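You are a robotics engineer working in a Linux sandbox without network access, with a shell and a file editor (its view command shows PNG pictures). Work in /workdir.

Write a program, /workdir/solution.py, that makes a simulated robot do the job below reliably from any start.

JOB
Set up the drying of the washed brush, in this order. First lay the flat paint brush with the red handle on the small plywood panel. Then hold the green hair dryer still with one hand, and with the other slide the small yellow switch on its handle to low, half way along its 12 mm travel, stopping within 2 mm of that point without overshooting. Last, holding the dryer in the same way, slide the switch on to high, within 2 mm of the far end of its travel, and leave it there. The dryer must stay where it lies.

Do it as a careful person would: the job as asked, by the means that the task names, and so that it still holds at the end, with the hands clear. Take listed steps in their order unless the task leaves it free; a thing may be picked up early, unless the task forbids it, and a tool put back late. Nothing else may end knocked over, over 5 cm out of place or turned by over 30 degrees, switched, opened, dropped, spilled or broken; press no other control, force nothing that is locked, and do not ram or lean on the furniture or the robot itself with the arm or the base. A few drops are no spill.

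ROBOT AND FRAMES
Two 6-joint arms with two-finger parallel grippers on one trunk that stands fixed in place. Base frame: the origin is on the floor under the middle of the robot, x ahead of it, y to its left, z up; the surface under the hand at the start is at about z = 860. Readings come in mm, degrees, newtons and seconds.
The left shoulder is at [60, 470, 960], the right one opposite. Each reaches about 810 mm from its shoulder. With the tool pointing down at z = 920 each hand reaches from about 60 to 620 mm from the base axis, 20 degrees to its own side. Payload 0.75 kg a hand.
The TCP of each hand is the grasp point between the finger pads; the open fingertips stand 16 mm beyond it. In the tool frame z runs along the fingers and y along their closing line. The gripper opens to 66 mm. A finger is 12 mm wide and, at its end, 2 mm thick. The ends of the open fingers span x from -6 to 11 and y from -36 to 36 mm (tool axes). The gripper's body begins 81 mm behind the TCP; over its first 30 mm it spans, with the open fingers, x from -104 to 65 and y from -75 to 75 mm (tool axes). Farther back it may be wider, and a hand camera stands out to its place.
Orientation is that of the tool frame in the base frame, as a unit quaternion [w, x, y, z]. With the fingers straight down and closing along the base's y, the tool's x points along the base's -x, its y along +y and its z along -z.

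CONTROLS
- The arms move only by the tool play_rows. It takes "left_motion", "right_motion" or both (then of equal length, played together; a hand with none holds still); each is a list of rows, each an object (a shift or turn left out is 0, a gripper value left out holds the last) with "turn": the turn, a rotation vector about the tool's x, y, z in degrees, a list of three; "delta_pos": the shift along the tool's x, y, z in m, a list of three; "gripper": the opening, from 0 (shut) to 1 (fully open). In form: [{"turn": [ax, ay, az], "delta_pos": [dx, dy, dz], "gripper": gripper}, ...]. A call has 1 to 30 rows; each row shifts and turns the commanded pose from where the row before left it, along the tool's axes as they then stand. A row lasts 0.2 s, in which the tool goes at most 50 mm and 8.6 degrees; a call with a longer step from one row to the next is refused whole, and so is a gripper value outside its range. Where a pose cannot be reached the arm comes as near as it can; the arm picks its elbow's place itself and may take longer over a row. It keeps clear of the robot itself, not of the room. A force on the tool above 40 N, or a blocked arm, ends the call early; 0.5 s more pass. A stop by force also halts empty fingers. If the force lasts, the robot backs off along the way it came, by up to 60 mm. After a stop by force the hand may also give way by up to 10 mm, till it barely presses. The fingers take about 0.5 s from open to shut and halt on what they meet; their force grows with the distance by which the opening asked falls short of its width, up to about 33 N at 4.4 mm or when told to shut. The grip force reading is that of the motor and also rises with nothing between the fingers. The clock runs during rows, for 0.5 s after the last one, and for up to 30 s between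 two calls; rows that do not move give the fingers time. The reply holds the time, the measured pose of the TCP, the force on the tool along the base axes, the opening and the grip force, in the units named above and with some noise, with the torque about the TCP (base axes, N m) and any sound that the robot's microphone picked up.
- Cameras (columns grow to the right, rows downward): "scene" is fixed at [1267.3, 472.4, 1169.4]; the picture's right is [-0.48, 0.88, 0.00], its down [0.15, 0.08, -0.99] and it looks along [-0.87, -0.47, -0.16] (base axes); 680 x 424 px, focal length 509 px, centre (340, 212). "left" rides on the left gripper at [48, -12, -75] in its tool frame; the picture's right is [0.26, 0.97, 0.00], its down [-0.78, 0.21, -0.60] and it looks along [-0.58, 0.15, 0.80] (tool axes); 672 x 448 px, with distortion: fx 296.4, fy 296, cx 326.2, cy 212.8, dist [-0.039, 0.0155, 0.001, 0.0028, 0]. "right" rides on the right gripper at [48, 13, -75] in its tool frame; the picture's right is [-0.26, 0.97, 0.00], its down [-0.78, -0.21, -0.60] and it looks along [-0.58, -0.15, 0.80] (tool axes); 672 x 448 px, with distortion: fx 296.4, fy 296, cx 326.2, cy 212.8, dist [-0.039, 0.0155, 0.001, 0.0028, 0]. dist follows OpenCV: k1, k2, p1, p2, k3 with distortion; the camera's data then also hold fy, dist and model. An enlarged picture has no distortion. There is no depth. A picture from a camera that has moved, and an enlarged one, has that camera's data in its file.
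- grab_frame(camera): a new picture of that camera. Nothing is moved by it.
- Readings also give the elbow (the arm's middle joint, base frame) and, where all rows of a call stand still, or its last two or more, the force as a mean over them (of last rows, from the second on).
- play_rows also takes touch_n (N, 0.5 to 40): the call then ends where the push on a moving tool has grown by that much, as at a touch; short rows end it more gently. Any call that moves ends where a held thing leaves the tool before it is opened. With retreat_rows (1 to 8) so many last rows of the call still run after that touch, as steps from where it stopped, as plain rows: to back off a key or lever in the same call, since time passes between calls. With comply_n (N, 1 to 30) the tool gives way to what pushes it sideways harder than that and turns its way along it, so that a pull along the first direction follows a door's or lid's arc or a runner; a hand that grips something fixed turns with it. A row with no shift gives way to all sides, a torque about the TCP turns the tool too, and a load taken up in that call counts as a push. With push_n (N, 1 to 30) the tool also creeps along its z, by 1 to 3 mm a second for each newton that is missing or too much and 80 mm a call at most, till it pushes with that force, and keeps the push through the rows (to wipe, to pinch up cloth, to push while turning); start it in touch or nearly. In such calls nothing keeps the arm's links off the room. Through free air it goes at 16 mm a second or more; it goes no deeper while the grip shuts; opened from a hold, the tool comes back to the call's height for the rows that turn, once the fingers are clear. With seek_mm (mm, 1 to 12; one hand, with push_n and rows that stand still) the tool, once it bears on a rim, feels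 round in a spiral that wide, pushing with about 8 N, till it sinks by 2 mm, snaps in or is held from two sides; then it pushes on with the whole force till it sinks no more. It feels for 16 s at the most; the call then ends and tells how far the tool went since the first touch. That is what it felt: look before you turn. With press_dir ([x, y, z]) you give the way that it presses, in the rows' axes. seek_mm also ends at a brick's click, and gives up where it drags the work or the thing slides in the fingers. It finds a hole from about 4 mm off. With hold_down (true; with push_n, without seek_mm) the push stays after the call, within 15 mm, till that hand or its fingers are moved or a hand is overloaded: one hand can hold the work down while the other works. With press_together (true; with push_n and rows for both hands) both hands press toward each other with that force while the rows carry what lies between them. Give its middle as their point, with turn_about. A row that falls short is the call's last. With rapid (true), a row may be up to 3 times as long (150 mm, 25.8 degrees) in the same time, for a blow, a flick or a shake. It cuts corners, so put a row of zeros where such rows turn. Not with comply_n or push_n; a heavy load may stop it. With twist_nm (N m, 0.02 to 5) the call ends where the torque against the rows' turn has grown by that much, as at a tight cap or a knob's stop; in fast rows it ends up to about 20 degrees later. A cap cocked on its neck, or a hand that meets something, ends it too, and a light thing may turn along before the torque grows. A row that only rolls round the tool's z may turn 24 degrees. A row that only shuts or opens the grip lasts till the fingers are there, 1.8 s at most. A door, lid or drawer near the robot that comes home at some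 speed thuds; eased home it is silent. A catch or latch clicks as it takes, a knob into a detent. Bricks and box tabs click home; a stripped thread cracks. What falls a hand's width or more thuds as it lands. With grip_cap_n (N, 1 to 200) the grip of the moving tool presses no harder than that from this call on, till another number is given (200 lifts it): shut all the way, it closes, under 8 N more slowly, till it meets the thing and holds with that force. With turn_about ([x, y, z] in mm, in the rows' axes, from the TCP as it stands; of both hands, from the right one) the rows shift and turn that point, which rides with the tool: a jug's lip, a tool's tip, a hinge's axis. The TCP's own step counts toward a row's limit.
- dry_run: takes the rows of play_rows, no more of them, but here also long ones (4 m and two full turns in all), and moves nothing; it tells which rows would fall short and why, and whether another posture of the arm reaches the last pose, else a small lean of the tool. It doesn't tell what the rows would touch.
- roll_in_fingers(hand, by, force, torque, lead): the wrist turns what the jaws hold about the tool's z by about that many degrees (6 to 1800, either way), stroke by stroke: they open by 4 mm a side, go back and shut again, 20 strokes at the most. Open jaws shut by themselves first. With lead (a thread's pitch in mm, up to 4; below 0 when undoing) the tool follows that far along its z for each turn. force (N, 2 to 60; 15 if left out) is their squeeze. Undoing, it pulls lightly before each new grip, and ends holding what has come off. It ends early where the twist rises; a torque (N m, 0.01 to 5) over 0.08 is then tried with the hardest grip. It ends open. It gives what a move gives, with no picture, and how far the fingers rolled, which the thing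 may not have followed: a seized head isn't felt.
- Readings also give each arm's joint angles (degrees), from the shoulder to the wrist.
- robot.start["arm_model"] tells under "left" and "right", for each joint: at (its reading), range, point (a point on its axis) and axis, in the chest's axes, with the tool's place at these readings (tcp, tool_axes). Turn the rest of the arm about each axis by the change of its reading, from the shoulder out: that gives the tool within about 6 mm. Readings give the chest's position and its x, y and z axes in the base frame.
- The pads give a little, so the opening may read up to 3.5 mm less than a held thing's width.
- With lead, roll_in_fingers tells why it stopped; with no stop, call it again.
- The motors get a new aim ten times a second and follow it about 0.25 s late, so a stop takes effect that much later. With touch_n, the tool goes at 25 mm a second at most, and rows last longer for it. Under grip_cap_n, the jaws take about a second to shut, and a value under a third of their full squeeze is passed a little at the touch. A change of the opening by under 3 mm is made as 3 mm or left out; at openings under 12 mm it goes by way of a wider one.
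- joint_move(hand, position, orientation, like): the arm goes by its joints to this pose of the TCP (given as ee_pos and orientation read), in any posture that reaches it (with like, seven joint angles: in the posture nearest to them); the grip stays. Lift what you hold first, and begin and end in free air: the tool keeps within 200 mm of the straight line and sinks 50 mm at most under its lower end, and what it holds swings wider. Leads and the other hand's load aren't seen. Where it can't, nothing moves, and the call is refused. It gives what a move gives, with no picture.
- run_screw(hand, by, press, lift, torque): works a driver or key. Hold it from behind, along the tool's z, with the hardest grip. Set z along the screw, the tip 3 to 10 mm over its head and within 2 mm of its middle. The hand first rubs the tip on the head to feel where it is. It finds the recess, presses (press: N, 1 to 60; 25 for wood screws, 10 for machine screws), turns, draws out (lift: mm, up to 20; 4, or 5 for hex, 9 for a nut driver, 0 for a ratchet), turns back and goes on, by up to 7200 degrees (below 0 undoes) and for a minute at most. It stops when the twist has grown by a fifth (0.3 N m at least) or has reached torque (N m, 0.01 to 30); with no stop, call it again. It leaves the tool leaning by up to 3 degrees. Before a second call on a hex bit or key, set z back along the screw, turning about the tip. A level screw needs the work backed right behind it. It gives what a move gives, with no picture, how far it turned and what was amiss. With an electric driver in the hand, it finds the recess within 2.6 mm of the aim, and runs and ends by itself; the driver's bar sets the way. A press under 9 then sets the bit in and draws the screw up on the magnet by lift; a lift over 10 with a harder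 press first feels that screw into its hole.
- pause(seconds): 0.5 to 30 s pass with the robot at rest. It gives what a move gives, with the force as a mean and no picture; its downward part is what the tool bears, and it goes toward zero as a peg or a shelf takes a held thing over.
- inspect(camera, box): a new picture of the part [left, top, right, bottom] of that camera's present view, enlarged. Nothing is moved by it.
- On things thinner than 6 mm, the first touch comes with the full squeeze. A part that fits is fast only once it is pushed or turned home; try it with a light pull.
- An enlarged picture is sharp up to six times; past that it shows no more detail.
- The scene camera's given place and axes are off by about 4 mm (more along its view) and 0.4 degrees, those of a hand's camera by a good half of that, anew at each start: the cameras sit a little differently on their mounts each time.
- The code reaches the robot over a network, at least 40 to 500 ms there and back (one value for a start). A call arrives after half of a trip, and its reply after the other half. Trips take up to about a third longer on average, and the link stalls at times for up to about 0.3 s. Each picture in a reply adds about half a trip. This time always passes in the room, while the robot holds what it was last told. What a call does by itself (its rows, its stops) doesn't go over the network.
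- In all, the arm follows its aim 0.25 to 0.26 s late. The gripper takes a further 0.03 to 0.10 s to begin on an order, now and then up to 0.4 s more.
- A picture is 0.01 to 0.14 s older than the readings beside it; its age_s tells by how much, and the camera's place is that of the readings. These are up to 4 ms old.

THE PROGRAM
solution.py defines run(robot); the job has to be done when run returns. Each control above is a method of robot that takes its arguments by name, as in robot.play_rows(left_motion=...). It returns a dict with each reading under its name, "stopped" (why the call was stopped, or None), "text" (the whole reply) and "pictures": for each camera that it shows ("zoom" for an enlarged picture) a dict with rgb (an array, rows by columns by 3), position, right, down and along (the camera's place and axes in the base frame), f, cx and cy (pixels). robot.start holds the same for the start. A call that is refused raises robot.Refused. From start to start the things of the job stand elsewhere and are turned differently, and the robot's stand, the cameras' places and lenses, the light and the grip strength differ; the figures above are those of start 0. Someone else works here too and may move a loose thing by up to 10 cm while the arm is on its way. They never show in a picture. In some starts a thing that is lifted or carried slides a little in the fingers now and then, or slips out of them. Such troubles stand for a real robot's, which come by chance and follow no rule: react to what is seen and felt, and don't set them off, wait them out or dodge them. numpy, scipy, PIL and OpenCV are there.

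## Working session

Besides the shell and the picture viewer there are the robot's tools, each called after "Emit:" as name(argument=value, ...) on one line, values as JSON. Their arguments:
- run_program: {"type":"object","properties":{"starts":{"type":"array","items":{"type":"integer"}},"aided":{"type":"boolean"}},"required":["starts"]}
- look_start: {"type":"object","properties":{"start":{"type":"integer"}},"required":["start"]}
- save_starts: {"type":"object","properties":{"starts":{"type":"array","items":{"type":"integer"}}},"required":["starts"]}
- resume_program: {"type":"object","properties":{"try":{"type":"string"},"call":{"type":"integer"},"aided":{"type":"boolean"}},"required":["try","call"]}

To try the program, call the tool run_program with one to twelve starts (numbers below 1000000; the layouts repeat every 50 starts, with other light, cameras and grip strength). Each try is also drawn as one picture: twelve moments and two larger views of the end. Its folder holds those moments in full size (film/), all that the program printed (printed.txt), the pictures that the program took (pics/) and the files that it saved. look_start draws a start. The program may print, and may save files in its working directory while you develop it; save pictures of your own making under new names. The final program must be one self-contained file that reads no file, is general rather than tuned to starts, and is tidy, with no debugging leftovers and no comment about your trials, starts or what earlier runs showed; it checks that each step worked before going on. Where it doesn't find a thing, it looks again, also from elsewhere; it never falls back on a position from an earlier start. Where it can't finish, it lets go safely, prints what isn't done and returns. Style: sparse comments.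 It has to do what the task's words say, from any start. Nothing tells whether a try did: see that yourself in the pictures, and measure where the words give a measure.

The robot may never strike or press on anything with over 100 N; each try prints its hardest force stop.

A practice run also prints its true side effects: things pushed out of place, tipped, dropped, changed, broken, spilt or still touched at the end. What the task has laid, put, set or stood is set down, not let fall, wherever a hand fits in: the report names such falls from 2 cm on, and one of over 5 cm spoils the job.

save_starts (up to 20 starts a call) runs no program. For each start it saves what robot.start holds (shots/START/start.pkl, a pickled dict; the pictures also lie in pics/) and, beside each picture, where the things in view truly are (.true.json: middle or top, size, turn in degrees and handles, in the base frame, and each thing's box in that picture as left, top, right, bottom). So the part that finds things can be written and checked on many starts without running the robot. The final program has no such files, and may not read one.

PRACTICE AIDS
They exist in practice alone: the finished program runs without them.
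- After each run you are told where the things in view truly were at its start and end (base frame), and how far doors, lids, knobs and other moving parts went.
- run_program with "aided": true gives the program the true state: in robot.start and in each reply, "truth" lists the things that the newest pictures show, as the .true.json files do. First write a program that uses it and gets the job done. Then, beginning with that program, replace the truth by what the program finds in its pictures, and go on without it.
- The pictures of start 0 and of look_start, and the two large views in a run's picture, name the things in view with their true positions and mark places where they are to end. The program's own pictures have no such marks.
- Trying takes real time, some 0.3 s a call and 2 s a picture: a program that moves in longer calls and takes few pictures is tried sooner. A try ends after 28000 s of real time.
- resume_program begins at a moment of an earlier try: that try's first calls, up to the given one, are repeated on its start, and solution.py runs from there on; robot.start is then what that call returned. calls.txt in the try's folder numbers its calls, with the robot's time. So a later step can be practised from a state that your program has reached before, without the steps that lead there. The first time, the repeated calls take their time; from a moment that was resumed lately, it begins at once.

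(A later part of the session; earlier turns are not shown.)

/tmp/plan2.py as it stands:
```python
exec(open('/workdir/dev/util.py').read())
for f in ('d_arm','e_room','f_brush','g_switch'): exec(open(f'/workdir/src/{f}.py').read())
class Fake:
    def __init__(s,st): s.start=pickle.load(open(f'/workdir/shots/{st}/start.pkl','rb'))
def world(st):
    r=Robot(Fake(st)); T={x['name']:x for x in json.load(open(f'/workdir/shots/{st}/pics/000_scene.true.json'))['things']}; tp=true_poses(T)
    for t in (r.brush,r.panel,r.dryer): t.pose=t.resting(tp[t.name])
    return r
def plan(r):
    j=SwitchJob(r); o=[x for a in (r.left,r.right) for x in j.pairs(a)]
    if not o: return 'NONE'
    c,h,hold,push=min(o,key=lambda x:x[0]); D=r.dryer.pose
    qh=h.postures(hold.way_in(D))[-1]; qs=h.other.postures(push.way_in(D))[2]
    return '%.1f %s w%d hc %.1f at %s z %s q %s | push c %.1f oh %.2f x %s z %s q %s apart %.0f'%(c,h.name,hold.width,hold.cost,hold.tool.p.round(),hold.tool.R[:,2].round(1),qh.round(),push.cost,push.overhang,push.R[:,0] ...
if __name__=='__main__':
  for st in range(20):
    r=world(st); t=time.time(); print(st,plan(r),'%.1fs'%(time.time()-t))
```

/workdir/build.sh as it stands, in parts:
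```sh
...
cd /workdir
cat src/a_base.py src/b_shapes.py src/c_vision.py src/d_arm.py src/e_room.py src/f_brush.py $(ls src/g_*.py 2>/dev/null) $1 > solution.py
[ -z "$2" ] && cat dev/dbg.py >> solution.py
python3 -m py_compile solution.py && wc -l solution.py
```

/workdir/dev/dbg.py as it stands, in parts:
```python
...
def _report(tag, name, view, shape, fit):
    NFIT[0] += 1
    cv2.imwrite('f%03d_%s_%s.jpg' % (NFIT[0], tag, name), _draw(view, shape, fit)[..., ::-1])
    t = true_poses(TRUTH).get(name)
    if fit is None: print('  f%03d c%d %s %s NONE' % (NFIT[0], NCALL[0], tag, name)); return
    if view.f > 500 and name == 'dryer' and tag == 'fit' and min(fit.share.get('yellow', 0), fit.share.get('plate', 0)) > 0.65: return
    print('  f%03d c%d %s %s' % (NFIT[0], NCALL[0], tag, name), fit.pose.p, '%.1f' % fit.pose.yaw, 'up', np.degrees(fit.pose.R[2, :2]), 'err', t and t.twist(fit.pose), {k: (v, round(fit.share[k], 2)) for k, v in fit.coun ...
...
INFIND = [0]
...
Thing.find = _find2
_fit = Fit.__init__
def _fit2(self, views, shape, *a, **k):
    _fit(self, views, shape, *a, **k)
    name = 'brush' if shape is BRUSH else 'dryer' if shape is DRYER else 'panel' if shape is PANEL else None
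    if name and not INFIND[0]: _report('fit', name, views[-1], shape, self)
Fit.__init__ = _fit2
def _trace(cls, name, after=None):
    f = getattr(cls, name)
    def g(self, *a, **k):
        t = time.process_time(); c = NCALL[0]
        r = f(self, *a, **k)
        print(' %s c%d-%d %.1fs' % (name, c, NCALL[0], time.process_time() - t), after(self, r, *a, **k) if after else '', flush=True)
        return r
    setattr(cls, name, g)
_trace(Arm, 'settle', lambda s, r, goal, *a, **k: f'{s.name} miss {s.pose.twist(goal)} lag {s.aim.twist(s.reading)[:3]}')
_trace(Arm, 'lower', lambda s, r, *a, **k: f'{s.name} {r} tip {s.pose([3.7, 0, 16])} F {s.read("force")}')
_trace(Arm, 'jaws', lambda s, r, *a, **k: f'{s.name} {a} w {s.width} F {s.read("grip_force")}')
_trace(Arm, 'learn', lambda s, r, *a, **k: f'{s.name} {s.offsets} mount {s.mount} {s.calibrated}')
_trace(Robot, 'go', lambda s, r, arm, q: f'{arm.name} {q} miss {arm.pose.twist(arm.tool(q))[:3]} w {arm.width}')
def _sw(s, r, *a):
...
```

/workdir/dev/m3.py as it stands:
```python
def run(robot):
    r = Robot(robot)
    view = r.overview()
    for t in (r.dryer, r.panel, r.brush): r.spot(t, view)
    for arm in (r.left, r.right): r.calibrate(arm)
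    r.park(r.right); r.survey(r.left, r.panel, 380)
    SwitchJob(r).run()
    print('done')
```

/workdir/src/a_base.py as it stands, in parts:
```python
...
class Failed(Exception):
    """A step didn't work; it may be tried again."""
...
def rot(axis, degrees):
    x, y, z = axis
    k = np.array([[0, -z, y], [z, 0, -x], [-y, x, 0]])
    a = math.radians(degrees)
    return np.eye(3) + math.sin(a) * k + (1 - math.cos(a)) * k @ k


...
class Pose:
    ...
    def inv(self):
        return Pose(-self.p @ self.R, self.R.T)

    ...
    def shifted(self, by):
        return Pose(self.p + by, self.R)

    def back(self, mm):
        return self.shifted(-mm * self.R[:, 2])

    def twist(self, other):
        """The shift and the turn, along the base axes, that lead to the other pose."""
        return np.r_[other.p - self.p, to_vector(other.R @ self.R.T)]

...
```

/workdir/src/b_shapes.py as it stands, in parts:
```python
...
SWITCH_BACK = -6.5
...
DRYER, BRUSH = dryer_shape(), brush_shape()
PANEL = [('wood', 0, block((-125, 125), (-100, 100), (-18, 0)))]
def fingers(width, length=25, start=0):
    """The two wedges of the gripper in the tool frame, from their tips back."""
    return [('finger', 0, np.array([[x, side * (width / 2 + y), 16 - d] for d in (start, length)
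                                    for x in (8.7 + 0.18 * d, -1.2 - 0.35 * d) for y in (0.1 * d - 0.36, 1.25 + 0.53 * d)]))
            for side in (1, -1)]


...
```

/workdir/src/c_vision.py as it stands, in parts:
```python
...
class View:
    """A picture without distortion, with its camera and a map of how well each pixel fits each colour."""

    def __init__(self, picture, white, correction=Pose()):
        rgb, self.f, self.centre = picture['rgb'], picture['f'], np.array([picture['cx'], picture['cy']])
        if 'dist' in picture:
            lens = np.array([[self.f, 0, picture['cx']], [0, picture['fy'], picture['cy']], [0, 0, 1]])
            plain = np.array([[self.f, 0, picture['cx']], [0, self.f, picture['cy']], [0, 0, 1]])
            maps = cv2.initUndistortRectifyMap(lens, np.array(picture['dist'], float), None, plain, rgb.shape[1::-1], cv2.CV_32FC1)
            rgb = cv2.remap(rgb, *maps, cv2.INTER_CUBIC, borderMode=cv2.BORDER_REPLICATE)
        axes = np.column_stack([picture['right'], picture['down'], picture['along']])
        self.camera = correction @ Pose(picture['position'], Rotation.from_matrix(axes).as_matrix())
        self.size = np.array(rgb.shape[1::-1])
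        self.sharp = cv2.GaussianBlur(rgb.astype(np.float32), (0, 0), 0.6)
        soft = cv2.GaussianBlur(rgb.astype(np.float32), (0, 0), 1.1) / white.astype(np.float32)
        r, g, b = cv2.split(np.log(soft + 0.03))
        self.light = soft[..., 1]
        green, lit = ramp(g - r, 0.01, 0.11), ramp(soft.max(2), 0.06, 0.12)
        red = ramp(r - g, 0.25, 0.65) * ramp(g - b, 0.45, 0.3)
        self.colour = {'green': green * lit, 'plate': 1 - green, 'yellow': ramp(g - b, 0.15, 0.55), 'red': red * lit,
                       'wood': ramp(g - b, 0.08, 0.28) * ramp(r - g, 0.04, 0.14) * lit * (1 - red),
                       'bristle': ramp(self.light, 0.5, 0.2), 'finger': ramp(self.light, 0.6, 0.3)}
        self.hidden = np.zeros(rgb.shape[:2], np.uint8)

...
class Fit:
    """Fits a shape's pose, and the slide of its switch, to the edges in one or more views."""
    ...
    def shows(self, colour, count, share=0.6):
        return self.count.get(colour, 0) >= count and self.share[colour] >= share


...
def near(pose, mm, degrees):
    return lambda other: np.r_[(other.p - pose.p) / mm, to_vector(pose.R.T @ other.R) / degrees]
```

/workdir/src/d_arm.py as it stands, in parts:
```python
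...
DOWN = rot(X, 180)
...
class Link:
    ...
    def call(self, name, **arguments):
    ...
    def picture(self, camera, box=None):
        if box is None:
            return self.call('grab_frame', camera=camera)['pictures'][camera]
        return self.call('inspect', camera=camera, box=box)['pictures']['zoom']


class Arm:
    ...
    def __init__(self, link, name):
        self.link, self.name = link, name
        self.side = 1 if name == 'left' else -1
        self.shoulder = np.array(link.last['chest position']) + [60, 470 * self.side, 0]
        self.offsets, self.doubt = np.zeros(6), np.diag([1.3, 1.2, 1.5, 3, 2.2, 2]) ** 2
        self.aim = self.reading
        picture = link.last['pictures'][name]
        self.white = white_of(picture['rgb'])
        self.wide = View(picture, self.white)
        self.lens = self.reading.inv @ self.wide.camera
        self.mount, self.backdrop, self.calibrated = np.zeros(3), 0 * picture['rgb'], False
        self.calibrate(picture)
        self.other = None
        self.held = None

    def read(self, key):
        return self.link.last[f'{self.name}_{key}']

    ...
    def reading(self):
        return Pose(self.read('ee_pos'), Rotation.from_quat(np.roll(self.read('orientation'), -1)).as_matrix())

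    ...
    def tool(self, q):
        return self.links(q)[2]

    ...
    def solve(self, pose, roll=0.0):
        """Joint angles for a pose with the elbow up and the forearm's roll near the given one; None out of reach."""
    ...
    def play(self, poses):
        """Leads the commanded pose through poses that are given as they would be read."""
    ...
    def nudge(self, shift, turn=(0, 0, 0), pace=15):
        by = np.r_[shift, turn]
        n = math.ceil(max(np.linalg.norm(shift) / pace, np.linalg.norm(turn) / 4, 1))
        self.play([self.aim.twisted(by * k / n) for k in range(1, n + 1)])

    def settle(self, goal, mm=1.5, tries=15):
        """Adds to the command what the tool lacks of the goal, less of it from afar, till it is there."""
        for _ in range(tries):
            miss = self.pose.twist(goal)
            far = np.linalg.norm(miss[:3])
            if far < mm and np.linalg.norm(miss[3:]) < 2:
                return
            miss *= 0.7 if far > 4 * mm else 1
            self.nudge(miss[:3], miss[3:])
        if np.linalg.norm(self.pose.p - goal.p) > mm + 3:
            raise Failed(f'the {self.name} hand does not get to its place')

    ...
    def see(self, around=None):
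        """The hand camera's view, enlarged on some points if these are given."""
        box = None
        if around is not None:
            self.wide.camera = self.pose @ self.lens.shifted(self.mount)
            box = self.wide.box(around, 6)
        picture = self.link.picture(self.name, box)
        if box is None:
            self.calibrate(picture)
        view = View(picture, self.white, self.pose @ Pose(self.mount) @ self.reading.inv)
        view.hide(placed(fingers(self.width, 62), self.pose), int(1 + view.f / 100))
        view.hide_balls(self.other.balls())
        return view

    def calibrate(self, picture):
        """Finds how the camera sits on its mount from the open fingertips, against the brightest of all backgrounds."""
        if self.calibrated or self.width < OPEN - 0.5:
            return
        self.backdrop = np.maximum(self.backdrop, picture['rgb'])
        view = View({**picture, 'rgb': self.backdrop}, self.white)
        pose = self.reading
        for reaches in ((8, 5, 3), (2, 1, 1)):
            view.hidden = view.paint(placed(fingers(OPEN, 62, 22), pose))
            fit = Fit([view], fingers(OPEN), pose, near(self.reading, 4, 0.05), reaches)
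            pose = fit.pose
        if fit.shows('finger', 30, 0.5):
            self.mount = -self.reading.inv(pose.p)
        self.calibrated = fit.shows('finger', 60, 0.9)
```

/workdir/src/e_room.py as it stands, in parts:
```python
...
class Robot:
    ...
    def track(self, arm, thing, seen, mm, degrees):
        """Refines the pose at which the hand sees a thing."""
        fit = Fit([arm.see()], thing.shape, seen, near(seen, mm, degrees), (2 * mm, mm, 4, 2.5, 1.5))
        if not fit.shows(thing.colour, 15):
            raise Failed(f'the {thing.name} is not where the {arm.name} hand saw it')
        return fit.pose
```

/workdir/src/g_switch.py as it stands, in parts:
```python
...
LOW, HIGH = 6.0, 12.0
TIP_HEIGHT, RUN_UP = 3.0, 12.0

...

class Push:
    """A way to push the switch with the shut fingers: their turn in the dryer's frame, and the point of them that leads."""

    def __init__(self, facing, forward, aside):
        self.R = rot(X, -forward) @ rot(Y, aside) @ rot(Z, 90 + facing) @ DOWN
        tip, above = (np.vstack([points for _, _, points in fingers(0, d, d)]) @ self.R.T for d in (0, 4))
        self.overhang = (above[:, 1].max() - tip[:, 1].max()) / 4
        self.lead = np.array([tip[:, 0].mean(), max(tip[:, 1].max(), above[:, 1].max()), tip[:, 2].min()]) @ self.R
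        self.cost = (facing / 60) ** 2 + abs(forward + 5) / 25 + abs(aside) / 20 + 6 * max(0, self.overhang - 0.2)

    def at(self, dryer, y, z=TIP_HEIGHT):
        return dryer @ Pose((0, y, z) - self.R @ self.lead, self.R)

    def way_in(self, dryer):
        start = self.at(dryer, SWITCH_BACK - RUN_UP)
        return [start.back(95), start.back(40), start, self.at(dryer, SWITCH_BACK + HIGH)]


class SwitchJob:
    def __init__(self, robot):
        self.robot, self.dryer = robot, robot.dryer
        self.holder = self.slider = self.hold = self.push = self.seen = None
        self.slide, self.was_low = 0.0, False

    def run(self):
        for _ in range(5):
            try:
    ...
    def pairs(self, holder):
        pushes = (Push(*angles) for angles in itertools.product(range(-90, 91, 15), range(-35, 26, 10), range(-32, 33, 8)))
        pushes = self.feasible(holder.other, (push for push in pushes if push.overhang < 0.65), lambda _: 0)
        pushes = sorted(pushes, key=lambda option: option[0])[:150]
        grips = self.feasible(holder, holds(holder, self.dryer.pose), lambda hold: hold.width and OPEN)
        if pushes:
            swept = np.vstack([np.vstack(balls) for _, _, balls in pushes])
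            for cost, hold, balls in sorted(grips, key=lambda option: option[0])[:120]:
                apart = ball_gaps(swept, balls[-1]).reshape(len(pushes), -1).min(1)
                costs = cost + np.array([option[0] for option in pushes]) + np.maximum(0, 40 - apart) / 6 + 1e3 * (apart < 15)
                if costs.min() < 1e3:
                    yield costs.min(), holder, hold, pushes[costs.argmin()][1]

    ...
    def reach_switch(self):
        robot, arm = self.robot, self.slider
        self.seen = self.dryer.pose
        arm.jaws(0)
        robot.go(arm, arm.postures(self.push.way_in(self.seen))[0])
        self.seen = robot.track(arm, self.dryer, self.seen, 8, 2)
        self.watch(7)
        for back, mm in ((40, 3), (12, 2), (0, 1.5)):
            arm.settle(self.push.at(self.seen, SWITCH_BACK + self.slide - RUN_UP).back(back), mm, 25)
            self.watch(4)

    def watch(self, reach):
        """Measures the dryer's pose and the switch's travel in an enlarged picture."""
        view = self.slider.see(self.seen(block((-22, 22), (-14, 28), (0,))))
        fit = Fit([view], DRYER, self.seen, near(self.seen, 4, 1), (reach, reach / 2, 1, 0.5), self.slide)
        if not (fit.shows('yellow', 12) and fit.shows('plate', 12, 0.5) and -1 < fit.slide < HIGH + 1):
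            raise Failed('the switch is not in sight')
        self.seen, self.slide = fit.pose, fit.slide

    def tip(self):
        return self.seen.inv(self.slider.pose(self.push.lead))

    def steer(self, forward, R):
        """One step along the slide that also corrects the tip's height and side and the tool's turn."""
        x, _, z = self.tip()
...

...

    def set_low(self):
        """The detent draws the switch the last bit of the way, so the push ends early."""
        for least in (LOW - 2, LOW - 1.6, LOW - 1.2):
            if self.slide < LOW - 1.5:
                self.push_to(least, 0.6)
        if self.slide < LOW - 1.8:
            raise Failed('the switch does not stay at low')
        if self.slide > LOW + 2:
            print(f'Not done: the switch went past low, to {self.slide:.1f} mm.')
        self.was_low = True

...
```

View /tmp/m.png

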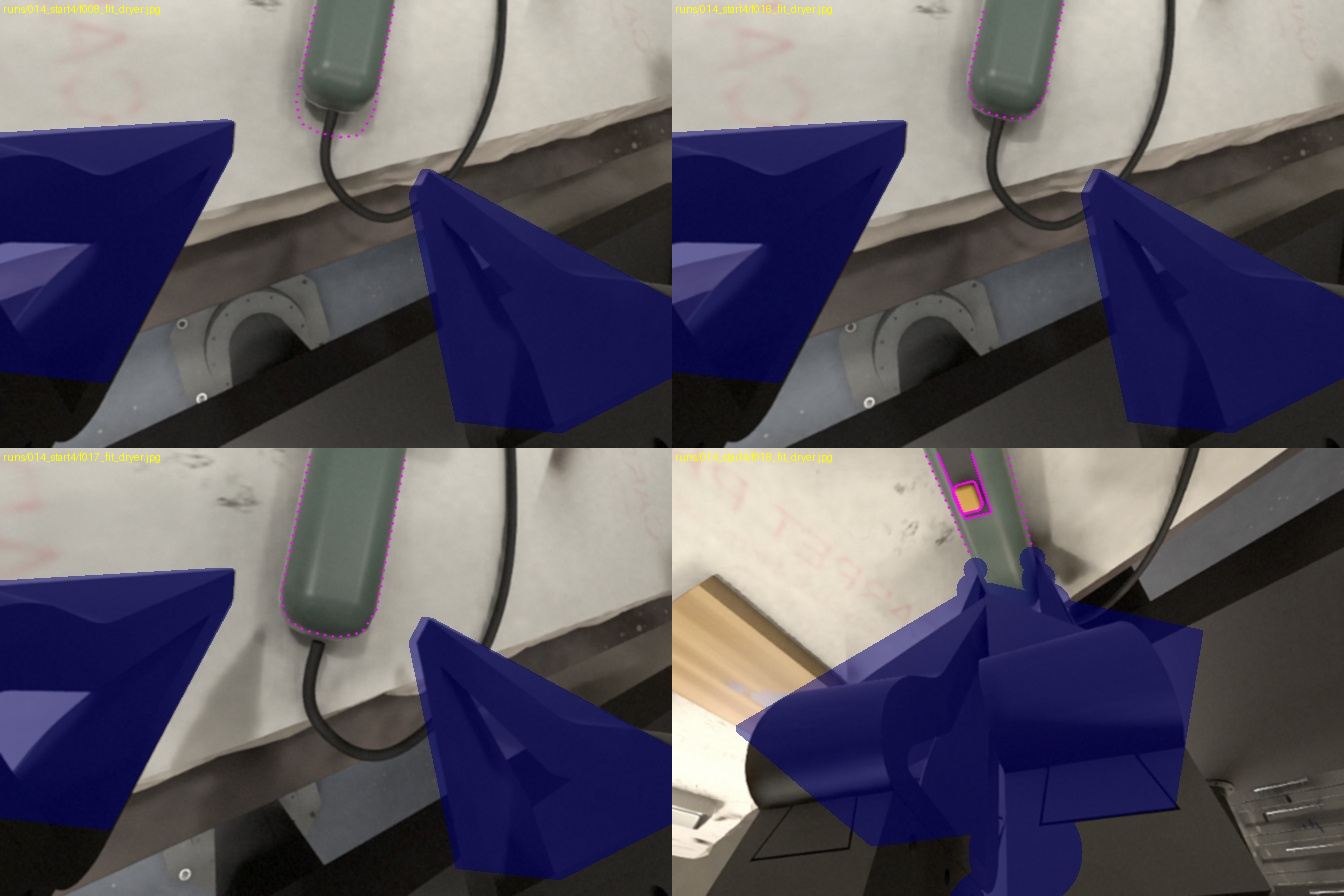

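```bash
cd /workdir; cp -r src src_v2; python3 - <<'E'
def sub(p, pairs):
    s=open(p).read()
    for a,b in pairs:
        assert s.count(a)==1,(p,a,s.count(a))
        s=s.replace(a,b)
    open(p,'w').write(s)
sub('src/c_vision.py',[
("def __init__(self, picture, white, correction=Pose()):","def __init__(self, picture, white, camera=None):"),
("self.camera = correction @ Pose(picture['position'], Rotation.from_matrix(axes).as_matrix())","self.camera = camera or Pose(picture['position'], Rotation.from_matrix(axes).as_matrix())"),
])
sub('src/d_arm.py',[
("self.mount, self.backdrop, self.calibrated = np.zeros(3), 0 * picture['rgb'], False","self.backdrop, self.calibrated = 0 * picture['rgb'], False"),
("self.wide.camera = self.pose @ self.lens.shifted(self.mount)","self.wide.camera = self.pose @ self.lens"),
("View(picture, self.white, self.pose @ Pose(self.mount) @ self.reading.inv)","View(picture, self.white, self.pose @ self.lens)"),
("""        view = View({**picture, 'rgb': self.backdrop}, self.white)
        pose = self.reading
""","""        view = View({**picture, 'rgb': self.backdrop}, self.white, self.lens)
        pose = Pose()
"""),
("near(self.reading, 4, 0.05)","near(Pose(), 4, 0.05)"),
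("""        if fit.shows('finger', 30, 0.5):
            self.mount = -self.reading.inv(pose.p)
""","""        if fit.shows('finger', 30, 0.5):
            self.lens = self.lens.shifted(-pose.p)
"""),
("""    def settle(self, goal, mm=1.5, tries=15):
        \"\"\"Adds to the command what the tool lacks of the goal, less of it from afar, till it is there.\"\"\"
        for _ in range(tries):
            miss = self.pose.twist(goal)
            far = np.linalg.norm(miss[:3])
            if far < mm and np.linalg.norm(miss[3:]) < 2:
                return
            miss *= 0.7 if far > 4 * mm else 1
            self.nudge(miss[:3], miss[3:])
""","""    def steer(self, joints, miss):
        \"\"\"Turns only the given joints, by what should bring miss(pose) to zero.\"\"\"
        q, pose, axes = self.joints, self.pose, np.eye(6)[joints]

        def change(by):
            return self.tool(q).inv @ self.tool(q + by)

        slope = np.column_stack([(miss(pose @ change(0.1 * axis)) - miss(pose)) / 0.1 for axis in axes])
        turns = np.linalg.solve(slope.T @ slope + 0.2 * np.eye(len(axes)), -slope.T @ miss(pose))
        self.play([self.aim @ change(turns @ axes)])

    def settle(self, goal, mm=1.5, tries=15):
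        \"\"\"Adds to the command what the tool lacks of the goal; at last without the shoulder, which moves in jerks.\"\"\"
        for _ in range(tries):
            miss = self.pose.twist(goal)
            far, turned = self.pose.gap(goal)
            if far < mm and turned < 2.5:
                return
            if far < 4.5 and turned < 2.5:
                self.steer([0, 2, 3, 4, 5], lambda pose: pose.twist(goal) * [1, 1, 1, 0.5, 0.5, 0.5])
            else:
                self.nudge(0.8 * miss[:3], 0.8 * miss[3:])
"""),
])
sub('src/e_room.py',[
("""        fit = Fit([arm.see()], thing.shape, seen, near(seen, mm, degrees), (2 * mm, mm, 4, 2.5, 1.5))
""","""        view, shifts = arm.see(), np.array([0 * X, X, -X, Y, -Y]) * 1.5 * mm
        fits = [Fit([view], thing.shape, seen @ Pose(shift), near(seen, mm, degrees), (1.5 * mm, mm, 4, 2.5, 1.5)) for shift in shifts]
        fit = max(fits, key=lambda fit: sum(fit.count.values()) - fit.pose.gap(seen)[0] / mm)
"""),
])
s=open('src/g_switch.py').read()
a=s.index("class Push:"); b=s.index("class SwitchJob:")
s=s[:a]+'''class Push:
    """A way to push the switch with the shut fingers: their turn in the dryer's frame, and the point of them that leads."""

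    def __init__(self, facing, forward, aside):
        self.R = rot(X, -forward) @ rot(Y, aside) @ rot(Z, 90 + facing) @ DOWN
        tip, above = (np.vstack([points for _, _, points in fingers(0, d, d)]) @ self.R.T for d in (0, 3))
        front = tip[tip[:, 1] > tip[:, 1].max() - 1]
        rise = front[:, 2].min() - tip[:, 2].min()
        overhang = (above[:, 1].max() - tip[:, 1].max()) / 3
        self.lead = np.array([front[:, 0].mean(), max(tip[:, 1].max(), above[:, 1].max()), tip[:, 2].min() + rise / 2]) @ self.R
        self.usable = rise < 2.2 and overhang < 0.6  # or else the fingers would ride up on the switch
        self.cost = (facing / 60) ** 2 + abs(forward - 3) / 10 + abs(aside) / 20 + rise / 2 + 6 * max(0, overhang - 0.3)

    def at(self, dryer, y):
        return dryer @ Pose((0, y, TIP_HEIGHT) - self.R @ self.lead, self.R)

    def way_in(self, dryer):
        start = self.at(dryer, SWITCH_BACK - RUN_UP)
        return [start.back(95), start.back(40), start, self.at(dryer, SWITCH_BACK + HIGH)]


'''+s[b:]
s=s.replace("TIP_HEIGHT, RUN_UP = 3.0, 12.0","TIP_HEIGHT, RUN_UP = 3.3, 7.0")
s=s.replace("range(-35, 26, 10), range(-32, 33, 8)))","range(-32, 25, 7), range(-32, 33, 8)))")
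s=s.replace("if push.overhang < 0.65","if push.usable")
s=s.replace("for back, mm in ((40, 3), (12, 2), (0, 1.5)):","for back, mm in ((40, 3), (12, 2), (0, 1.2)):")
a=s.index("    def tip(self):"); b=s.index("    def set_low(self):")
s=s[:a]+'''    def tip(self, pose=None):
        return self.seen.inv((pose or self.slider.pose)(self.push.lead))

    def advance(self, mm):
        """Swings the tip along the slide from the wrist, which moves more smoothly than the arm."""
        x, y, _ = self.tip()
        goal = (x + 0.6 * (np.clip(x, -1, 1) - x), y + mm)
        self.slider.steer([3, 4], lambda pose: self.tip(pose)[:2] - goal)

    def push_to(self, least, step):
        """Creeps on, with a picture after each movement near the switch, till that has gone far enough."""
        arm, start, levelling = self.slider, self.seen, 0
        pictured = arm.pose(self.push.lead)
        for _ in range(100):
            _, y, z = self.tip()
            gap = SWITCH_BACK + self.slide - y
            levelling = levelling + 1 if abs(z - TIP_HEIGHT) > (0.8 if levelling else 1.3) else 0
            if levelling:
                arm.steer([2], lambda pose: self.tip(pose)[2:] - z - 0.8 * np.sign(TIP_HEIGHT - z))
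            else:
                self.advance(np.clip(gap / 3, step, 1.5))
            if np.linalg.norm(arm.pose(self.push.lead) - pictured) > max(step / 2, gap - 2):
                self.watch(4)
                pictured = arm.pose(self.push.lead)
                if self.slide >= least:
                    return self.back_off()
            if self.seen.gap(start)[0] > 10 or self.tip()[1] > SWITCH_BACK + self.slide + 4 or levelling > 16:
                break
        self.back_off()
        raise Failed('the switch does not follow the finger')

    def back_off(self):
        """Leaves the switch and lets it come to rest."""
        reached = self.tip()[1]
        for step in (4, 2, 2, 2, 2, 2):
            if self.tip()[1] > reached - 2:
                self.advance(-step)
        self.robot.link.call('pause', seconds=2.5)
        self.watch(4)

'''+s[b:]
s=s.replace('''        fit = Fit([view], DRYER, self.seen, near(self.seen, 4, 1), (reach, reach / 2, 1, 0.5), self.slide)
''','''        fit = Fit([view], DRYER, self.seen, near(self.seen, 4, 1), (reach, reach / 2), self.slide)
        fits = [Fit([view], DRYER, fit.pose, near(self.seen, 4, 1), (2, 1, 0.5), slide) for slide in (fit.slide, 0, 4, 8, 12)]
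        fit = max(fits, key=lambda fit: fit.count.get('yellow', 0) + fit.count.get('plate', 0))
''')
open('src/g_switch.py','w').write(s)
s=open('dev/dbg.py').read()
s=s.replace("mount {s.mount}","lens {s.lens.p}")
a=s.index("_fit = Fit.__init__"); b=s.index("def _trace(")
s=s[:a]+'''_fit = Fit.__init__
FITS = []
def _fit2(self, views, shape, *a, **k):
    _fit(self, views, shape, *a, **k)
    name = 'brush' if shape is BRUSH else 'dryer' if shape is DRYER else 'panel' if shape is PANEL else None
    if name and not INFIND[0]: FITS.append((name, views[-1], shape, self))
Fit.__init__ = _fit2
def _reporting(cls, name):
    f = getattr(cls, name)
    def g(self, *a, **k):
        FITS.clear(); r = None
        try:
            r = f(self, *a, **k); return r
        finally:
            pose = r or getattr(self, 'seen', None)
            if FITS: _report('fit', *max(FITS, key=lambda t: 1e4 * (t[3].pose is pose) + sum(t[3].count.values())))
    setattr(cls, name, g)
_reporting(Robot, 'track'); _reporting(SwitchJob, 'watch')
'''+s[b:]
s=s.replace("""dryer {d.get('centre')} {d.get('yaw')} {d.get('tilt')} F {np.array(s.slider.read('force')) @ s.seen.R} hold {s.holder.read('force')}\"""","""off {s.tip()[1] - s.slide:.1f} dryer {d.get('centre')} {d.get('yaw')} {d.get('tilt')}\"""")
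open('dev/dbg.py','w').write(s)
E
sed -i 's/push.overhang,/0,/' /tmp/plan2.py; ./build.sh dev/m3.py; python3 /tmp/plan2.py | cut -c1-220
```

```text
1302 solution.py
0 6.1 right w54 hc 1.0 at [-109.   79.  -10.] z [-0.2 -0.  -1. ] q [41. 37. 66. -9. 68.  3.] | push c 5.1 oh 0.00 x [0.9 0.5 0.1] z [-0.1  0.4 -0.9] q [ -69.   45.   54.   22.   54. -150.] apart 48 2.9s
1 18.8 left w0 hc 15.5 at [-128.   74.   23.] z [ 0.7  0.6 -0.4] q [-46.  66.  30.  -0.   8.   0.] | push c 0.0 oh 0.00 x [ 0.   1.  -0.1] z [ 0.  -0.1 -1. ] q [  29.   30.   73.   -3.   73. -150.] apart 59 0.4s
2 2.5 left w54 hc 0.4 at [-112.   80.  -14.] z [ 0.5 -0.2 -0.8] q [ -45.   38.   74.  -28.   35. -147.] | push c 0.0 oh 0.00 x [ 0.   1.  -0.1] z [ 0.  -0.1 -1. ] q [  45.   25.   82.  -10.   71. -161.] apart 74 2.5s
3 2.0 left w54 hc 0.0 at [-112.   79.  -14.] z [ 0.5 -0.  -0.9] q [-66.  56.  41.  31.  56. 139.] | push c 0.0 oh 0.00 x [ 0.   1.  -0.1] z [ 0.  -0.1 -1. ] q [ 32.  13. 100.  -7.  59. 160.] apart 69 1.8s
4 6.8 left w38 hc 1.1 at [ -0. -77. -14.] z [ 0.   0.6 -0.8] q [-69.  31.  94.  66.  26.  82.] | push c 2.7 oh 0.00 x [ 0.   1.  -0.2] z [-0.5 -0.1 -0.8] q [  49.   21.   91.    9.   45. -107.] apart 39 3.5s
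5 13.7 left w0 hc 9.4 at [25. 90. 30.] z [-0.8 -0.5 -0.3] q [-56.  62.  34.  -1.  17. -89.] | push c 2.7 oh 0.00 x [ 0.   1.  -0.2] z [ 0.5 -0.1 -0.8] q [16. 47. 48. 32. 75.  9.] apart 64 0.2s
6 13.0 left w0 hc 7.9 at [38. 90. 36.] z [-0.6 -0.3 -0.8] q [ -43.   40.   56.  -21.   55. -141.] | push c 5.1 oh 0.00 x [ 0.2  0.9 -0.3] z [ 0.5 -0.3 -0.8] q [33. 52. 41. 22. 58. 36.] apart 54 0.4s
7 2.0 left w54 hc 0.0 at [-112.   79.  -14.] z [ 0.5 -0.  -0.9] q [-64.  36.  79.  43.  49. 113.] | push c 0.0 oh 0.00 x [ 0.   1.  -0.1] z [ 0.  -0.1 -1. ] q [ 42.  31.  72.  -5.  69. 153.] apart 69 2.3s
8 3.3 left w54 hc 0.0 at [-112.   79.  -14.] z [ 0.5 -0.  -0.9] q [-54.  31.  88.  43.  38. 122.] | push c 1.3 oh 0.00 x [-0.3  1.   0. ] z [ 0.1  0.1 -1. ] q [ 44.  42.  55. -11.  66. 145.] apart 69 2.2s
9 6.8 left w38 hc 1.1 at [ -0. -77. -14.] z [ 0.   0.6 -0.8] q [-67.  59.  41.  41.  47. 110.] | push c 2.7 oh 0.00 x [ 0.   1.  -0.2] z [-0.5 -0.1 -0.8] q [  32.   22.   89.   20.   53. -138.] apart 39 1.0s
10 2.6 left w54 hc 0.2 at [-112.   79.  -15.] z [ 0.6 -0.  -0.8] q [-57.  50.  51.  41.  65. 115.] | push c 2.0 oh 0.00 x [-0.2  1.  -0. ] z [ 0.4  0.1 -0.9] q [ 37.  48.  46.  -8.  61. 119.] apart 57 1.4s
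11 2.4 left w54 hc 0.4 at [-112.   80.  -14.] z [ 0.5 -0.2 -0.8] q [-65.  41.  63.  32.  75.  74.] | push c 2.0 oh 0.00 x [-0.2  1.  -0. ] z [ 0.4  0.1 -0.9] q [42. 50. 42.  7. 62. 87.] apart 58 1.4s
12 5.4 right w54 hc 1.4 at [-109.   80.  -11.] z [-0.2 -0.3 -1. ] q [27. 37. 64. -0. 66. 38.] | push c 4.0 oh 0.00 x [0.4 0.9 0. ] z [-0.5  0.3 -0.8] q [ -55.   49.   49.   10.   43. -118.] apart 87 1.4s
13 7.3 left w38 hc 1.1 at [ -0. -77. -14.] z [ 0.   0.6 -0.8] q [-63.  31.  93.  47.  12. 126.] | push c 2.7 oh 0.00 x [ 0.   1.  -0.2] z [-0.5 -0.1 -0.8] q [ 51.  14. 105.  -9.  30. -71.] apart 39 3.1s
14 1.4 left w54 hc 0.4 at [-112.   78.  -14.] z [ 0.5  0.2 -0.8] q [-43.  51.  48. -28.  54. -90.] | push c 0.0 oh 0.00 x [ 0.   1.  -0.1] z [ 0.  -0.1 -1. ] q [ 54.  27.  78.  -5.  74. -99.] apart 54 3.6s
15 5.3 left w54 hc 1.9 at [-110.   83.  -12.] z [ 0.  -0.7 -0.7] q [-67.  52.  44.  25.  55.  46.] | push c 1.2 oh 0.00 x [ 0.   1.  -0.1] z [ 0.4 -0.  -0.9] q [34. 40. 59. 16. 61. 62.] apart 57 1.5s
16 0.7 left w54 hc 0.2 at [-112.   79.  -15.] z [ 0.6 -0.  -0.8] q [-59.  36.  76.  26.  31. 154.] | push c 0.4 oh 0.00 x [-0.3  1.  -0.1] z [ 0.  -0.1 -1. ] q [ 37.  18.  92.   0.  65. 160.] apart 93 1.8s
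17 2.8 left w54 hc 0.2 at [-111.   79.  -13.] z [ 0.3 -0.  -0.9] q [-55.  28.  89.  26.  42. 144.] | push c 0.4 oh 0.00 x [-0.3  1.  -0.1] z [ 0.  -0.1 -1. ] q [ 47.  36.  62.  -8.  75. 158.] apart 63 2.8s
18 3.1 left w54 hc 0.2 at [-111.   79.  -13.] z [ 0.3 -0.  -0.9] q [ -35.   35.   77.  -24.   47. -113.] | push c 0.8 oh 0.00 x [ 0.   1.  -0.1] z [-0.3 -0.1 -1. ] q [  52.   36.   62.    1.   72. -131.] apart 84 3.6s
19 3.5 right w54 hc 0.8 at [-110.   79.  -11.] z [ 0. -0. -1.] q [38. 37. 64. -7. 83. 32.] | push c 2.7 oh 0.00 x [0.5 0.9 0. ] z [-0.3  0.2 -0.9] q [ -65.   43.   54.   11.   61. -138.] apart 57 3.3s
```

Emit:
run_program(starts=[2,0,4], aided=true)

```text
start 2: the program ran to its end; ended at 164 s after 109 calls; force stops 0; side effects: none; picture: runs/015_start2/film.png
truly, at the start (base frame, mm): paint brush middle [502.0, -392.0, 868.0], turned -6.0 degrees; plywood painting panel middle [477.0, 322.0, 869.0], turned -26.0 degrees; hair dryer middle [437.0, -105.0, 888.0], turned -60.0 degrees; hair dryer switch middle [443.0, -147.0, 913.0], slid to -0.0 (shut 0.0, open 12.0); hair dryer impeller middle [521.0, -120.0, 905.0], turned to -0.3 degrees (shut 0.0, open 360.0)
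truly, at the end (base frame, mm): paint brush middle [502.0, -392.0, 868.0], turned -7.0 degrees; plywood painting panel middle [477.0, 322.0, 869.0], turned -26.0 degrees; hair dryer middle [438.0, -108.0, 888.0], turned -59.0 degrees; hair dryer switch middle [455.0, -143.0, 915.0], slid to 12.0 (shut 0.0, open 12.0)
truly, parts that move: hair dryer switch slides from 0 (shut) to 12 (open) mm: -0 at the start, -0 to 12 on the way, 12 at the end; hair dryer impeller turns from 0 (shut) to 360 (open) degrees: -0.3 at the start, -0.4 to 268933 on the way, 268933 at the end
9 -0.8]
 watch c49-50 0.1s tip [ -2.1 -13.1   3.8] s 0.11 true -0.0 off -13.2 dryer [438.0, -108.0, 888.0] -59.0 12
 watch c53-54 0.1s tip [-0.1 -9.7  4.2] s 0.13 true -0.0 off -9.8 dryer [438.0, -108.0, 888.0] -59.0 12
 watch c56-57 0.1s tip [-0.6 -8.3  4.5] s 0.15 true -0.0 off -8.4 dryer [438.0, -108.0, 888.0] -59.0 12
 watch c58-59 0.1s tip [-0.8 -7.7  4.1] s 0.14 true -0.0 off -7.8 dryer [438.0, -108.0, 888.0] -59.0 12
 watch c60-61 0.2s tip [-0.9 -9.7  1.7] s 0.13 true -0.0 off -9.8 dryer [438.0, -108.0, 888.0] -59.0 12
 watch c65-66 0.2s tip [-1.  -8.   2.6] s 0.14 true -0.0 off -8.2 dryer [438.0, -108.0, 888.0] -59.0 12
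 watch c67-68 0.2s tip [-1.2 -7.6  2.8] s 0.16 true -0.0 off -7.8 dryer [438.0, -108.0, 888.0] -59.0 12
 watch c69-70 0.2s tip [-1.4 -6.4  3. ] s 0.36 true 0.2 off -6.8 dryer [438.0, -108.0, 888.0] -59.0 12
 watch c72-73 0.2s tip [-1.4 -6.1  3. ] s 0.65 true 0.5 off -6.8 dryer [438.0, -108.0, 888.0] -59.0 12
 watch c75-76 0.2s tip [-1.4 -4.8  3. ] s 1.94 true 1.8 off -6.7 dryer [438.0, -108.0, 888.0] -59.0 12
 watch c78-79 0.2s tip [-1.4 -3.9  3. ] s 2.80 true 2.7 off -6.7 dryer [439.0, -108.0, 888.0] -59.0 12
 watch c80-81 0.2s tip [-1.2 -3.1  3.2] s 3.56 true 3.4 off -6.6 dryer [439.0, -108.0, 888.0] -59.0 12
 watch c82-83 0.2s tip [-1.2 -1.4  3.3] s 5.22 true 5.1 off -6.6 dryer [439.0, -108.0, 888.0] -59.0 12
 watch c85-86 0.2s tip [-1.3 -4.1  2.8] s 5.25 true 5.1 off -9.3 dryer [439.0, -108.0, 888.0] -59.0 12
 back_off c83-86 0.2s 
 watch c88-89 0.2s tip [-1.4 -3.2  2.8] s 5.24 true 5.1 off -8.4 dryer [439.0, -108.0, 888.0] -59.0 12
 watch c91-92 0.2s tip [-0.7 -1.6  2.9] s 5.24 true 5.1 off -6.9 dryer [439.0, -109.0, 888.0] -59.0 12
 watch c93-94 0.2s tip [-0.6 -0.5  3. ] s 6.19 true 6.1 off -6.6 dryer [439.0, -109.0, 888.0] -59.0 12
 watch c95-96 0.2s tip [-0.6  0.7  3. ] s 7.30 true 7.2 off -6.6 dryer [439.0, -109.0, 888.0] -59.0 12
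   [sound] 97 ['heard: click']
 watch c97-98 0.2s tip [-0.8  2.1  3. ] s 12.01 true 12.0 off -9.9 dryer [439.0, -109.0, 888.0] -59.0 12
 watch c101-102 0.2s tip [-0.1 -2.8  2.4] s 12.05 true 12.0 off -14.9 dryer [439.0, -109.0, 888.0] -59.0 12
 back_off c98-102 0.2s 
 go c103-104 0.0s right [   0.   -16.5   99.8    0.    96.8 -160. ] miss [-2.2  0.2  3.8] w 0.0
 jaws c104-105 0.0s right (66.0,) w 65.9 F 0.1
 jaws c105-106 0.0s left (66.0,) w 65.7 F 0.1
 go c107-108 0.0s left [   0.   -16.5   99.8    0.    96.8 -148.2] miss [-3.   0.3  5.6] w 65.7
 jaws c108-109 0.0s left (66.0,) w 65.7 F 0.0
done

start 0: the program ran to its end; ended at 134 s after 112 calls; force stops 0; side effects: none; picture: runs/015_start0/film.png
truly, at the start (base frame, mm): paint brush middle [552.0, -397.0, 868.0], turned -136.0 degrees; plywood painting panel middle [406.0, 245.0, 869.0], turned 85.0 degrees; hair dryer middle [401.0, -119.0, 891.0], turned -140.0 degrees; hair dryer switch middle [358.0, -134.0, 910.0], slid to -0.0 (shut 0.0, open 12.0); hair dryer impeller middle [399.0, -205.0, 900.0], turned to -0.5 degrees (shut 0.0, open 360.0); spray can cap middle [635.0, 500.0, 1034.0], turned -80.0 degrees; black spray can middle [635.0, 500.0, 943.0], turned -80.0 degrees; webbing spray can middle [597.0, 672.0, 929.0], turned -53.0 degrees; spray can cap middle [770.0, 465.0, 1034.0], turned -105.0 degrees; white spray can middle [770.0, 465.0, 943.0], turned -105.0 degrees; grey painted glass shard middle [421.0, 856.0, 865.0], turned -90.0 degrees
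truly, at the end (base frame, mm): paint brush middle [552.0, -397.0, 868.0], turned -136.0 degrees; plywood painting panel middle [406.0, 245.0, 869.0], turned 85.0 degrees; hair dryer middle [400.0, -121.0, 891.0], turned -141.0 degrees; hair dryer switch middle [365.0, -144.0, 912.0], slid to 12.0 (shut 0.0, open 12.0); spray can cap middle [635.0, 500.0, 1034.0], turned -80.0 degrees; hair dryer impeller middle [397.0, -207.0, 900.0], turned to 308173.0 degrees (shut 0.0, open 360.0); black spray can middle [635.0, 500.0, 943.0], turned -80.0 degrees; spray can cap middle [770.0, 465.0, 1034.0], turned -105.0 degrees
truly, parts that move: hair dryer switch slides from 0 (shut) to 12 (open) mm: -0 at the start, -0 to 12 on the way, 12 at the end; hair dryer impeller turns from 0 (shut) to 360 (open) degrees: -0.5 at the start, -0.5 to 308173 on the way, 308173 at the end
19.0, 890.0] -141.0 8
 watch c53-54 0.2s tip [-0.8 -7.   3. ] s -0.12 true -0.0 off -6.8 dryer [402.0, -119.0, 890.0] -141.0 8
 watch c55-56 0.2s tip [-0.9 -6.2  2.9] s 0.34 true 0.5 off -6.5 dryer [402.0, -119.0, 890.0] -141.0 8
 watch c57-58 0.2s tip [-0.7 -6.2  3. ] s 0.33 true 0.5 off -6.5 dryer [402.0, -119.0, 890.0] -141.0 8
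 watch c61-62 0.2s tip [-0.5 -5.2  3. ] s 1.35 true 1.5 off -6.5 dryer [402.0, -119.0, 890.0] -141.0 8
 watch c63-64 0.2s tip [-0.6 -5.2  2.9] s 1.34 true 1.8 off -6.5 dryer [402.0, -119.0, 890.0] -141.0 8
 watch c65-66 0.2s tip [-0.8 -5.1  3.1] s 1.43 true 1.8 off -6.5 dryer [402.0, -119.0, 890.0] -141.0 8
 watch c67-68 0.2s tip [-0.6 -3.8  4.6] s 2.83 true 2.9 off -6.6 dryer [402.0, -119.0, 890.0] -141.0 8
 watch c70-71 0.2s tip [-0.5 -3.3  4.7] s 3.25 true 3.5 off -6.6 dryer [402.0, -119.0, 890.0] -141.0 8
 watch c72-73 0.2s tip [-0.6 -3.4  3.6] s 3.23 true 3.6 off -6.6 dryer [402.0, -119.0, 890.0] -141.0 8
 watch c74-75 0.2s tip [-0.6 -3.5  3.3] s 3.15 true 3.5 off -6.6 dryer [402.0, -119.0, 890.0] -141.0 8
 watch c77-78 0.2s tip [-0.9 -1.5  4.2] s 5.10 true 5.4 off -6.6 dryer [402.0, -120.0, 890.0] -141.0 8
 watch c80-81 0.2s tip [-1.6 -5.   1.5] s 5.20 true 5.4 off -10.2 dryer [402.0, -120.0, 890.0] -141.0 8
 back_off c78-81 0.2s 
 watch c84-85 0.2s tip [-0.2 -3.3  2.6] s 5.24 true 5.4 off -8.6 dryer [402.0, -120.0, 890.0] -141.0 8
 watch c87-88 0.2s tip [ 0.1 -1.   4.3] s 5.68 true 5.8 off -6.6 dryer [402.0, -120.0, 890.0] -141.0 8
 watch c89-90 0.2s tip [0.1 0.1 4.7] s 6.81 true 7.1 off -6.7 dryer [402.0, -120.0, 890.0] -141.0 8
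 watch c93-94 0.2s tip [-0.5 -0.6  2.7] s 6.95 true 7.1 off -7.6 dryer [402.0, -120.0, 890.0] -141.0 8
 watch c95-96 0.2s tip [-1.1 -0.5  1.7] s 6.86 true 7.1 off -7.3 dryer [402.0, -120.0, 890.0] -141.0 8
 watch c99-100 0.2s tip [-0.8  0.5  3.9] s 7.10 true 7.2 off -6.6 dryer [402.0, -120.0, 890.0] -141.0 8
   [sound] 101 ['heard: click']
 watch c101-102 0.2s tip [0.6 2.6 5.4] s 11.87 true 11.9 off -9.3 dryer [402.0, -120.0, 890.0] -141.0 8
 watch c104-105 0.2s tip [-0.3 -1.5  2.6] s 11.79 true 12.0 off -13.3 dryer [402.0, -120.0, 890.0] -141.0 8
 back_off c102-105 0.2s 
 go c106-107 0.0s left [   0.   -16.5   99.8    0.    96.8 -148.4] miss [-2.1  2.   2.4] w 0.0
 jaws c107-108 0.0s left (66.0,) w 65.8 F 0.0
 jaws c108-109 0.0s right (66.0,) w 66.0 F 0.1
 go c110-111 0.0s right [  0.  -16.5  99.8   0.   96.8   3.9] miss [-5.8 -2.6  5.6] w 66.0
 jaws c111-112 0.0s right (66.0,) w 66.0 F 0.0
done

start 4: the program ran to its end; ended at 127 s after 119 calls; force stops 0; side effects: none; picture: runs/015_start4/film.png
truly, at the start (base frame, mm): paint brush middle [561.0, -303.0, 868.0], turned -126.0 degrees; plywood painting panel middle [435.0, 290.0, 869.0], turned 161.0 degrees; hair dryer middle [441.0, -46.0, 888.0], turned -118.0 degrees; hair dryer switch middle [409.0, -72.0, 913.0], slid to -0.0 (shut 0.0, open 12.0)
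truly, at the end (base frame, mm): paint brush middle [561.0, -303.0, 868.0], turned -126.0 degrees; plywood painting panel middle [435.0, 290.0, 869.0], turned 161.0 degrees; hair dryer middle [442.0, -45.0, 888.0], turned -119.0 degrees; hair dryer switch middle [420.0, -77.0, 915.0], slid to 12.0 (shut 0.0, open 12.0); spray can cap middle [635.0, 550.0, 1034.0], turned -80.0 degrees; black spray can middle [635.0, 550.0, 943.0], turned -80.0 degrees; webbing spray can middle [597.0, 722.0, 929.0], turned -53.0 degrees; hair dryer impeller middle [473.0, -124.0, 906.0], turned to 303923.8 degrees (shut 0.0, open 360.0)
truly, parts that move: hair dryer switch slides from 0 (shut) to 12 (open) mm: -0 at the start, -0 to 12 on the way, 12 at the end; spray nozzle slides from 0 (shut) to 3 (open) mm: -0 at the start, -0 to -0 on the way, -0 at the end; hair dryer impeller turns from 0 (shut) to 360 (open) degrees: 303924 at the start, 303924 to 303924 on the way, 303924 at the end
-119.0 12
 watch c55-56 0.2s tip [-0.3 -7.5  3. ] s 0.08 true -0.0 off -7.6 dryer [442.0, -45.0, 888.0] -119.0 11
 watch c57-58 0.2s tip [-0.5 -7.4  3.2] s 0.08 true -0.0 off -7.5 dryer [442.0, -45.0, 888.0] -119.0 11
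 watch c59-60 0.2s tip [-0.6 -6.8  3.3] s 0.11 true 0.0 off -7.0 dryer [442.0, -45.0, 888.0] -119.0 11
 watch c61-62 0.2s tip [-1.8 -6.5  3.9] s 0.18 true 0.1 off -6.7 dryer [442.0, -45.0, 888.0] -119.0 11
 watch c63-64 0.2s tip [-2.  -6.   4.1] s 0.64 true 0.6 off -6.6 dryer [442.0, -45.0, 888.0] -119.0 11
 watch c66-67 0.2s tip [-2.  -6.1  3.8] s 0.61 true 0.5 off -6.7 dryer [442.0, -45.0, 888.0] -119.0 11
 watch c69-70 0.2s tip [-1.2 -6.2  3.4] s 0.71 true 0.6 off -6.9 dryer [442.0, -45.0, 888.0] -119.0 11
 watch c72-73 0.2s tip [-1.2 -5.9  3.2] s 1.05 true 0.9 off -6.9 dryer [442.0, -45.0, 888.0] -119.0 11
 watch c75-76 0.2s tip [-1.1 -5.1  3.2] s 1.78 true 1.7 off -6.9 dryer [442.0, -45.0, 888.0] -119.0 11
 watch c78-79 0.2s tip [-0.7 -3.2  2.9] s 3.75 true 3.7 off -6.9 dryer [442.0, -45.0, 888.0] -119.0 11
 watch c80-81 0.1s tip [-0.5 -2.6  2.8] s 4.39 true 4.4 off -7.0 dryer [442.0, -45.0, 888.0] -119.0 11
 watch c85-86 0.2s tip [-0.6 -5.7  2.1] s 5.80 true 5.7 off -11.5 dryer [442.0, -45.0, 888.0] -119.0 11
 back_off c81-86 0.2s 
 watch c92-93 0.2s tip [-0.4 -4.3  2.2] s 5.78 true 5.7 off -10.0 dryer [442.0, -45.0, 888.0] -119.0 11
 watch c97-98 0.2s tip [-0.8 -2.9  3.1] s 5.81 true 5.7 off -8.7 dryer [442.0, -45.0, 888.0] -119.0 11
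 watch c99-100 0.2s tip [-1.1 -2.2  3.5] s 5.80 true 5.7 off -8.0 dryer [442.0, -45.0, 888.0] -119.0 11
 watch c101-102 0.2s tip [-1.3 -0.9  3.6] s 5.82 true 5.7 off -6.7 dryer [442.0, -45.0, 888.0] -119.0 11
 watch c103-104 0.2s tip [-1.3 -0.   3.6] s 6.69 true 6.6 off -6.7 dryer [442.0, -45.0, 888.0] -119.0 11
 watch c105-106 0.1s tip [-1.3  1.   3.5] s 7.72 true 7.6 off -6.7 dryer [442.0, -45.0, 888.0] -119.0 11
   [sound] 107 ['heard: click']
 watch c107-108 0.1s tip [-1.1  2.2  3.5] s 12.06 true 11.9 off -9.8 dryer [442.0, -45.0, 888.0] -119.0 11
 watch c111-112 0.2s tip [-1.9 -2.   4.5] s 12.06 true 12.0 off -14.1 dryer [442.0, -45.0, 888.0] -119.0 11
 back_off c108-112 0.2s 
 go c113-114 0.0s right [  -0.   -16.5   99.8    0.    96.7 -103.5] miss [-4.3 -2.1  3. ] w 0.0
 jaws c114-115 0.0s right (66.0,) w 65.7 F 0.1
 jaws c115-116 0.0s left (66.0,) w 65.7 F 0.0
 go c117-118 0.0s left [ -0.  -16.5  99.8   0.   96.7  91.5] miss [-1.6 -1.1  3.5] w 65.7
 jaws c118-119 0.0s left (66.0,) w 65.7 F 0.1
done
```

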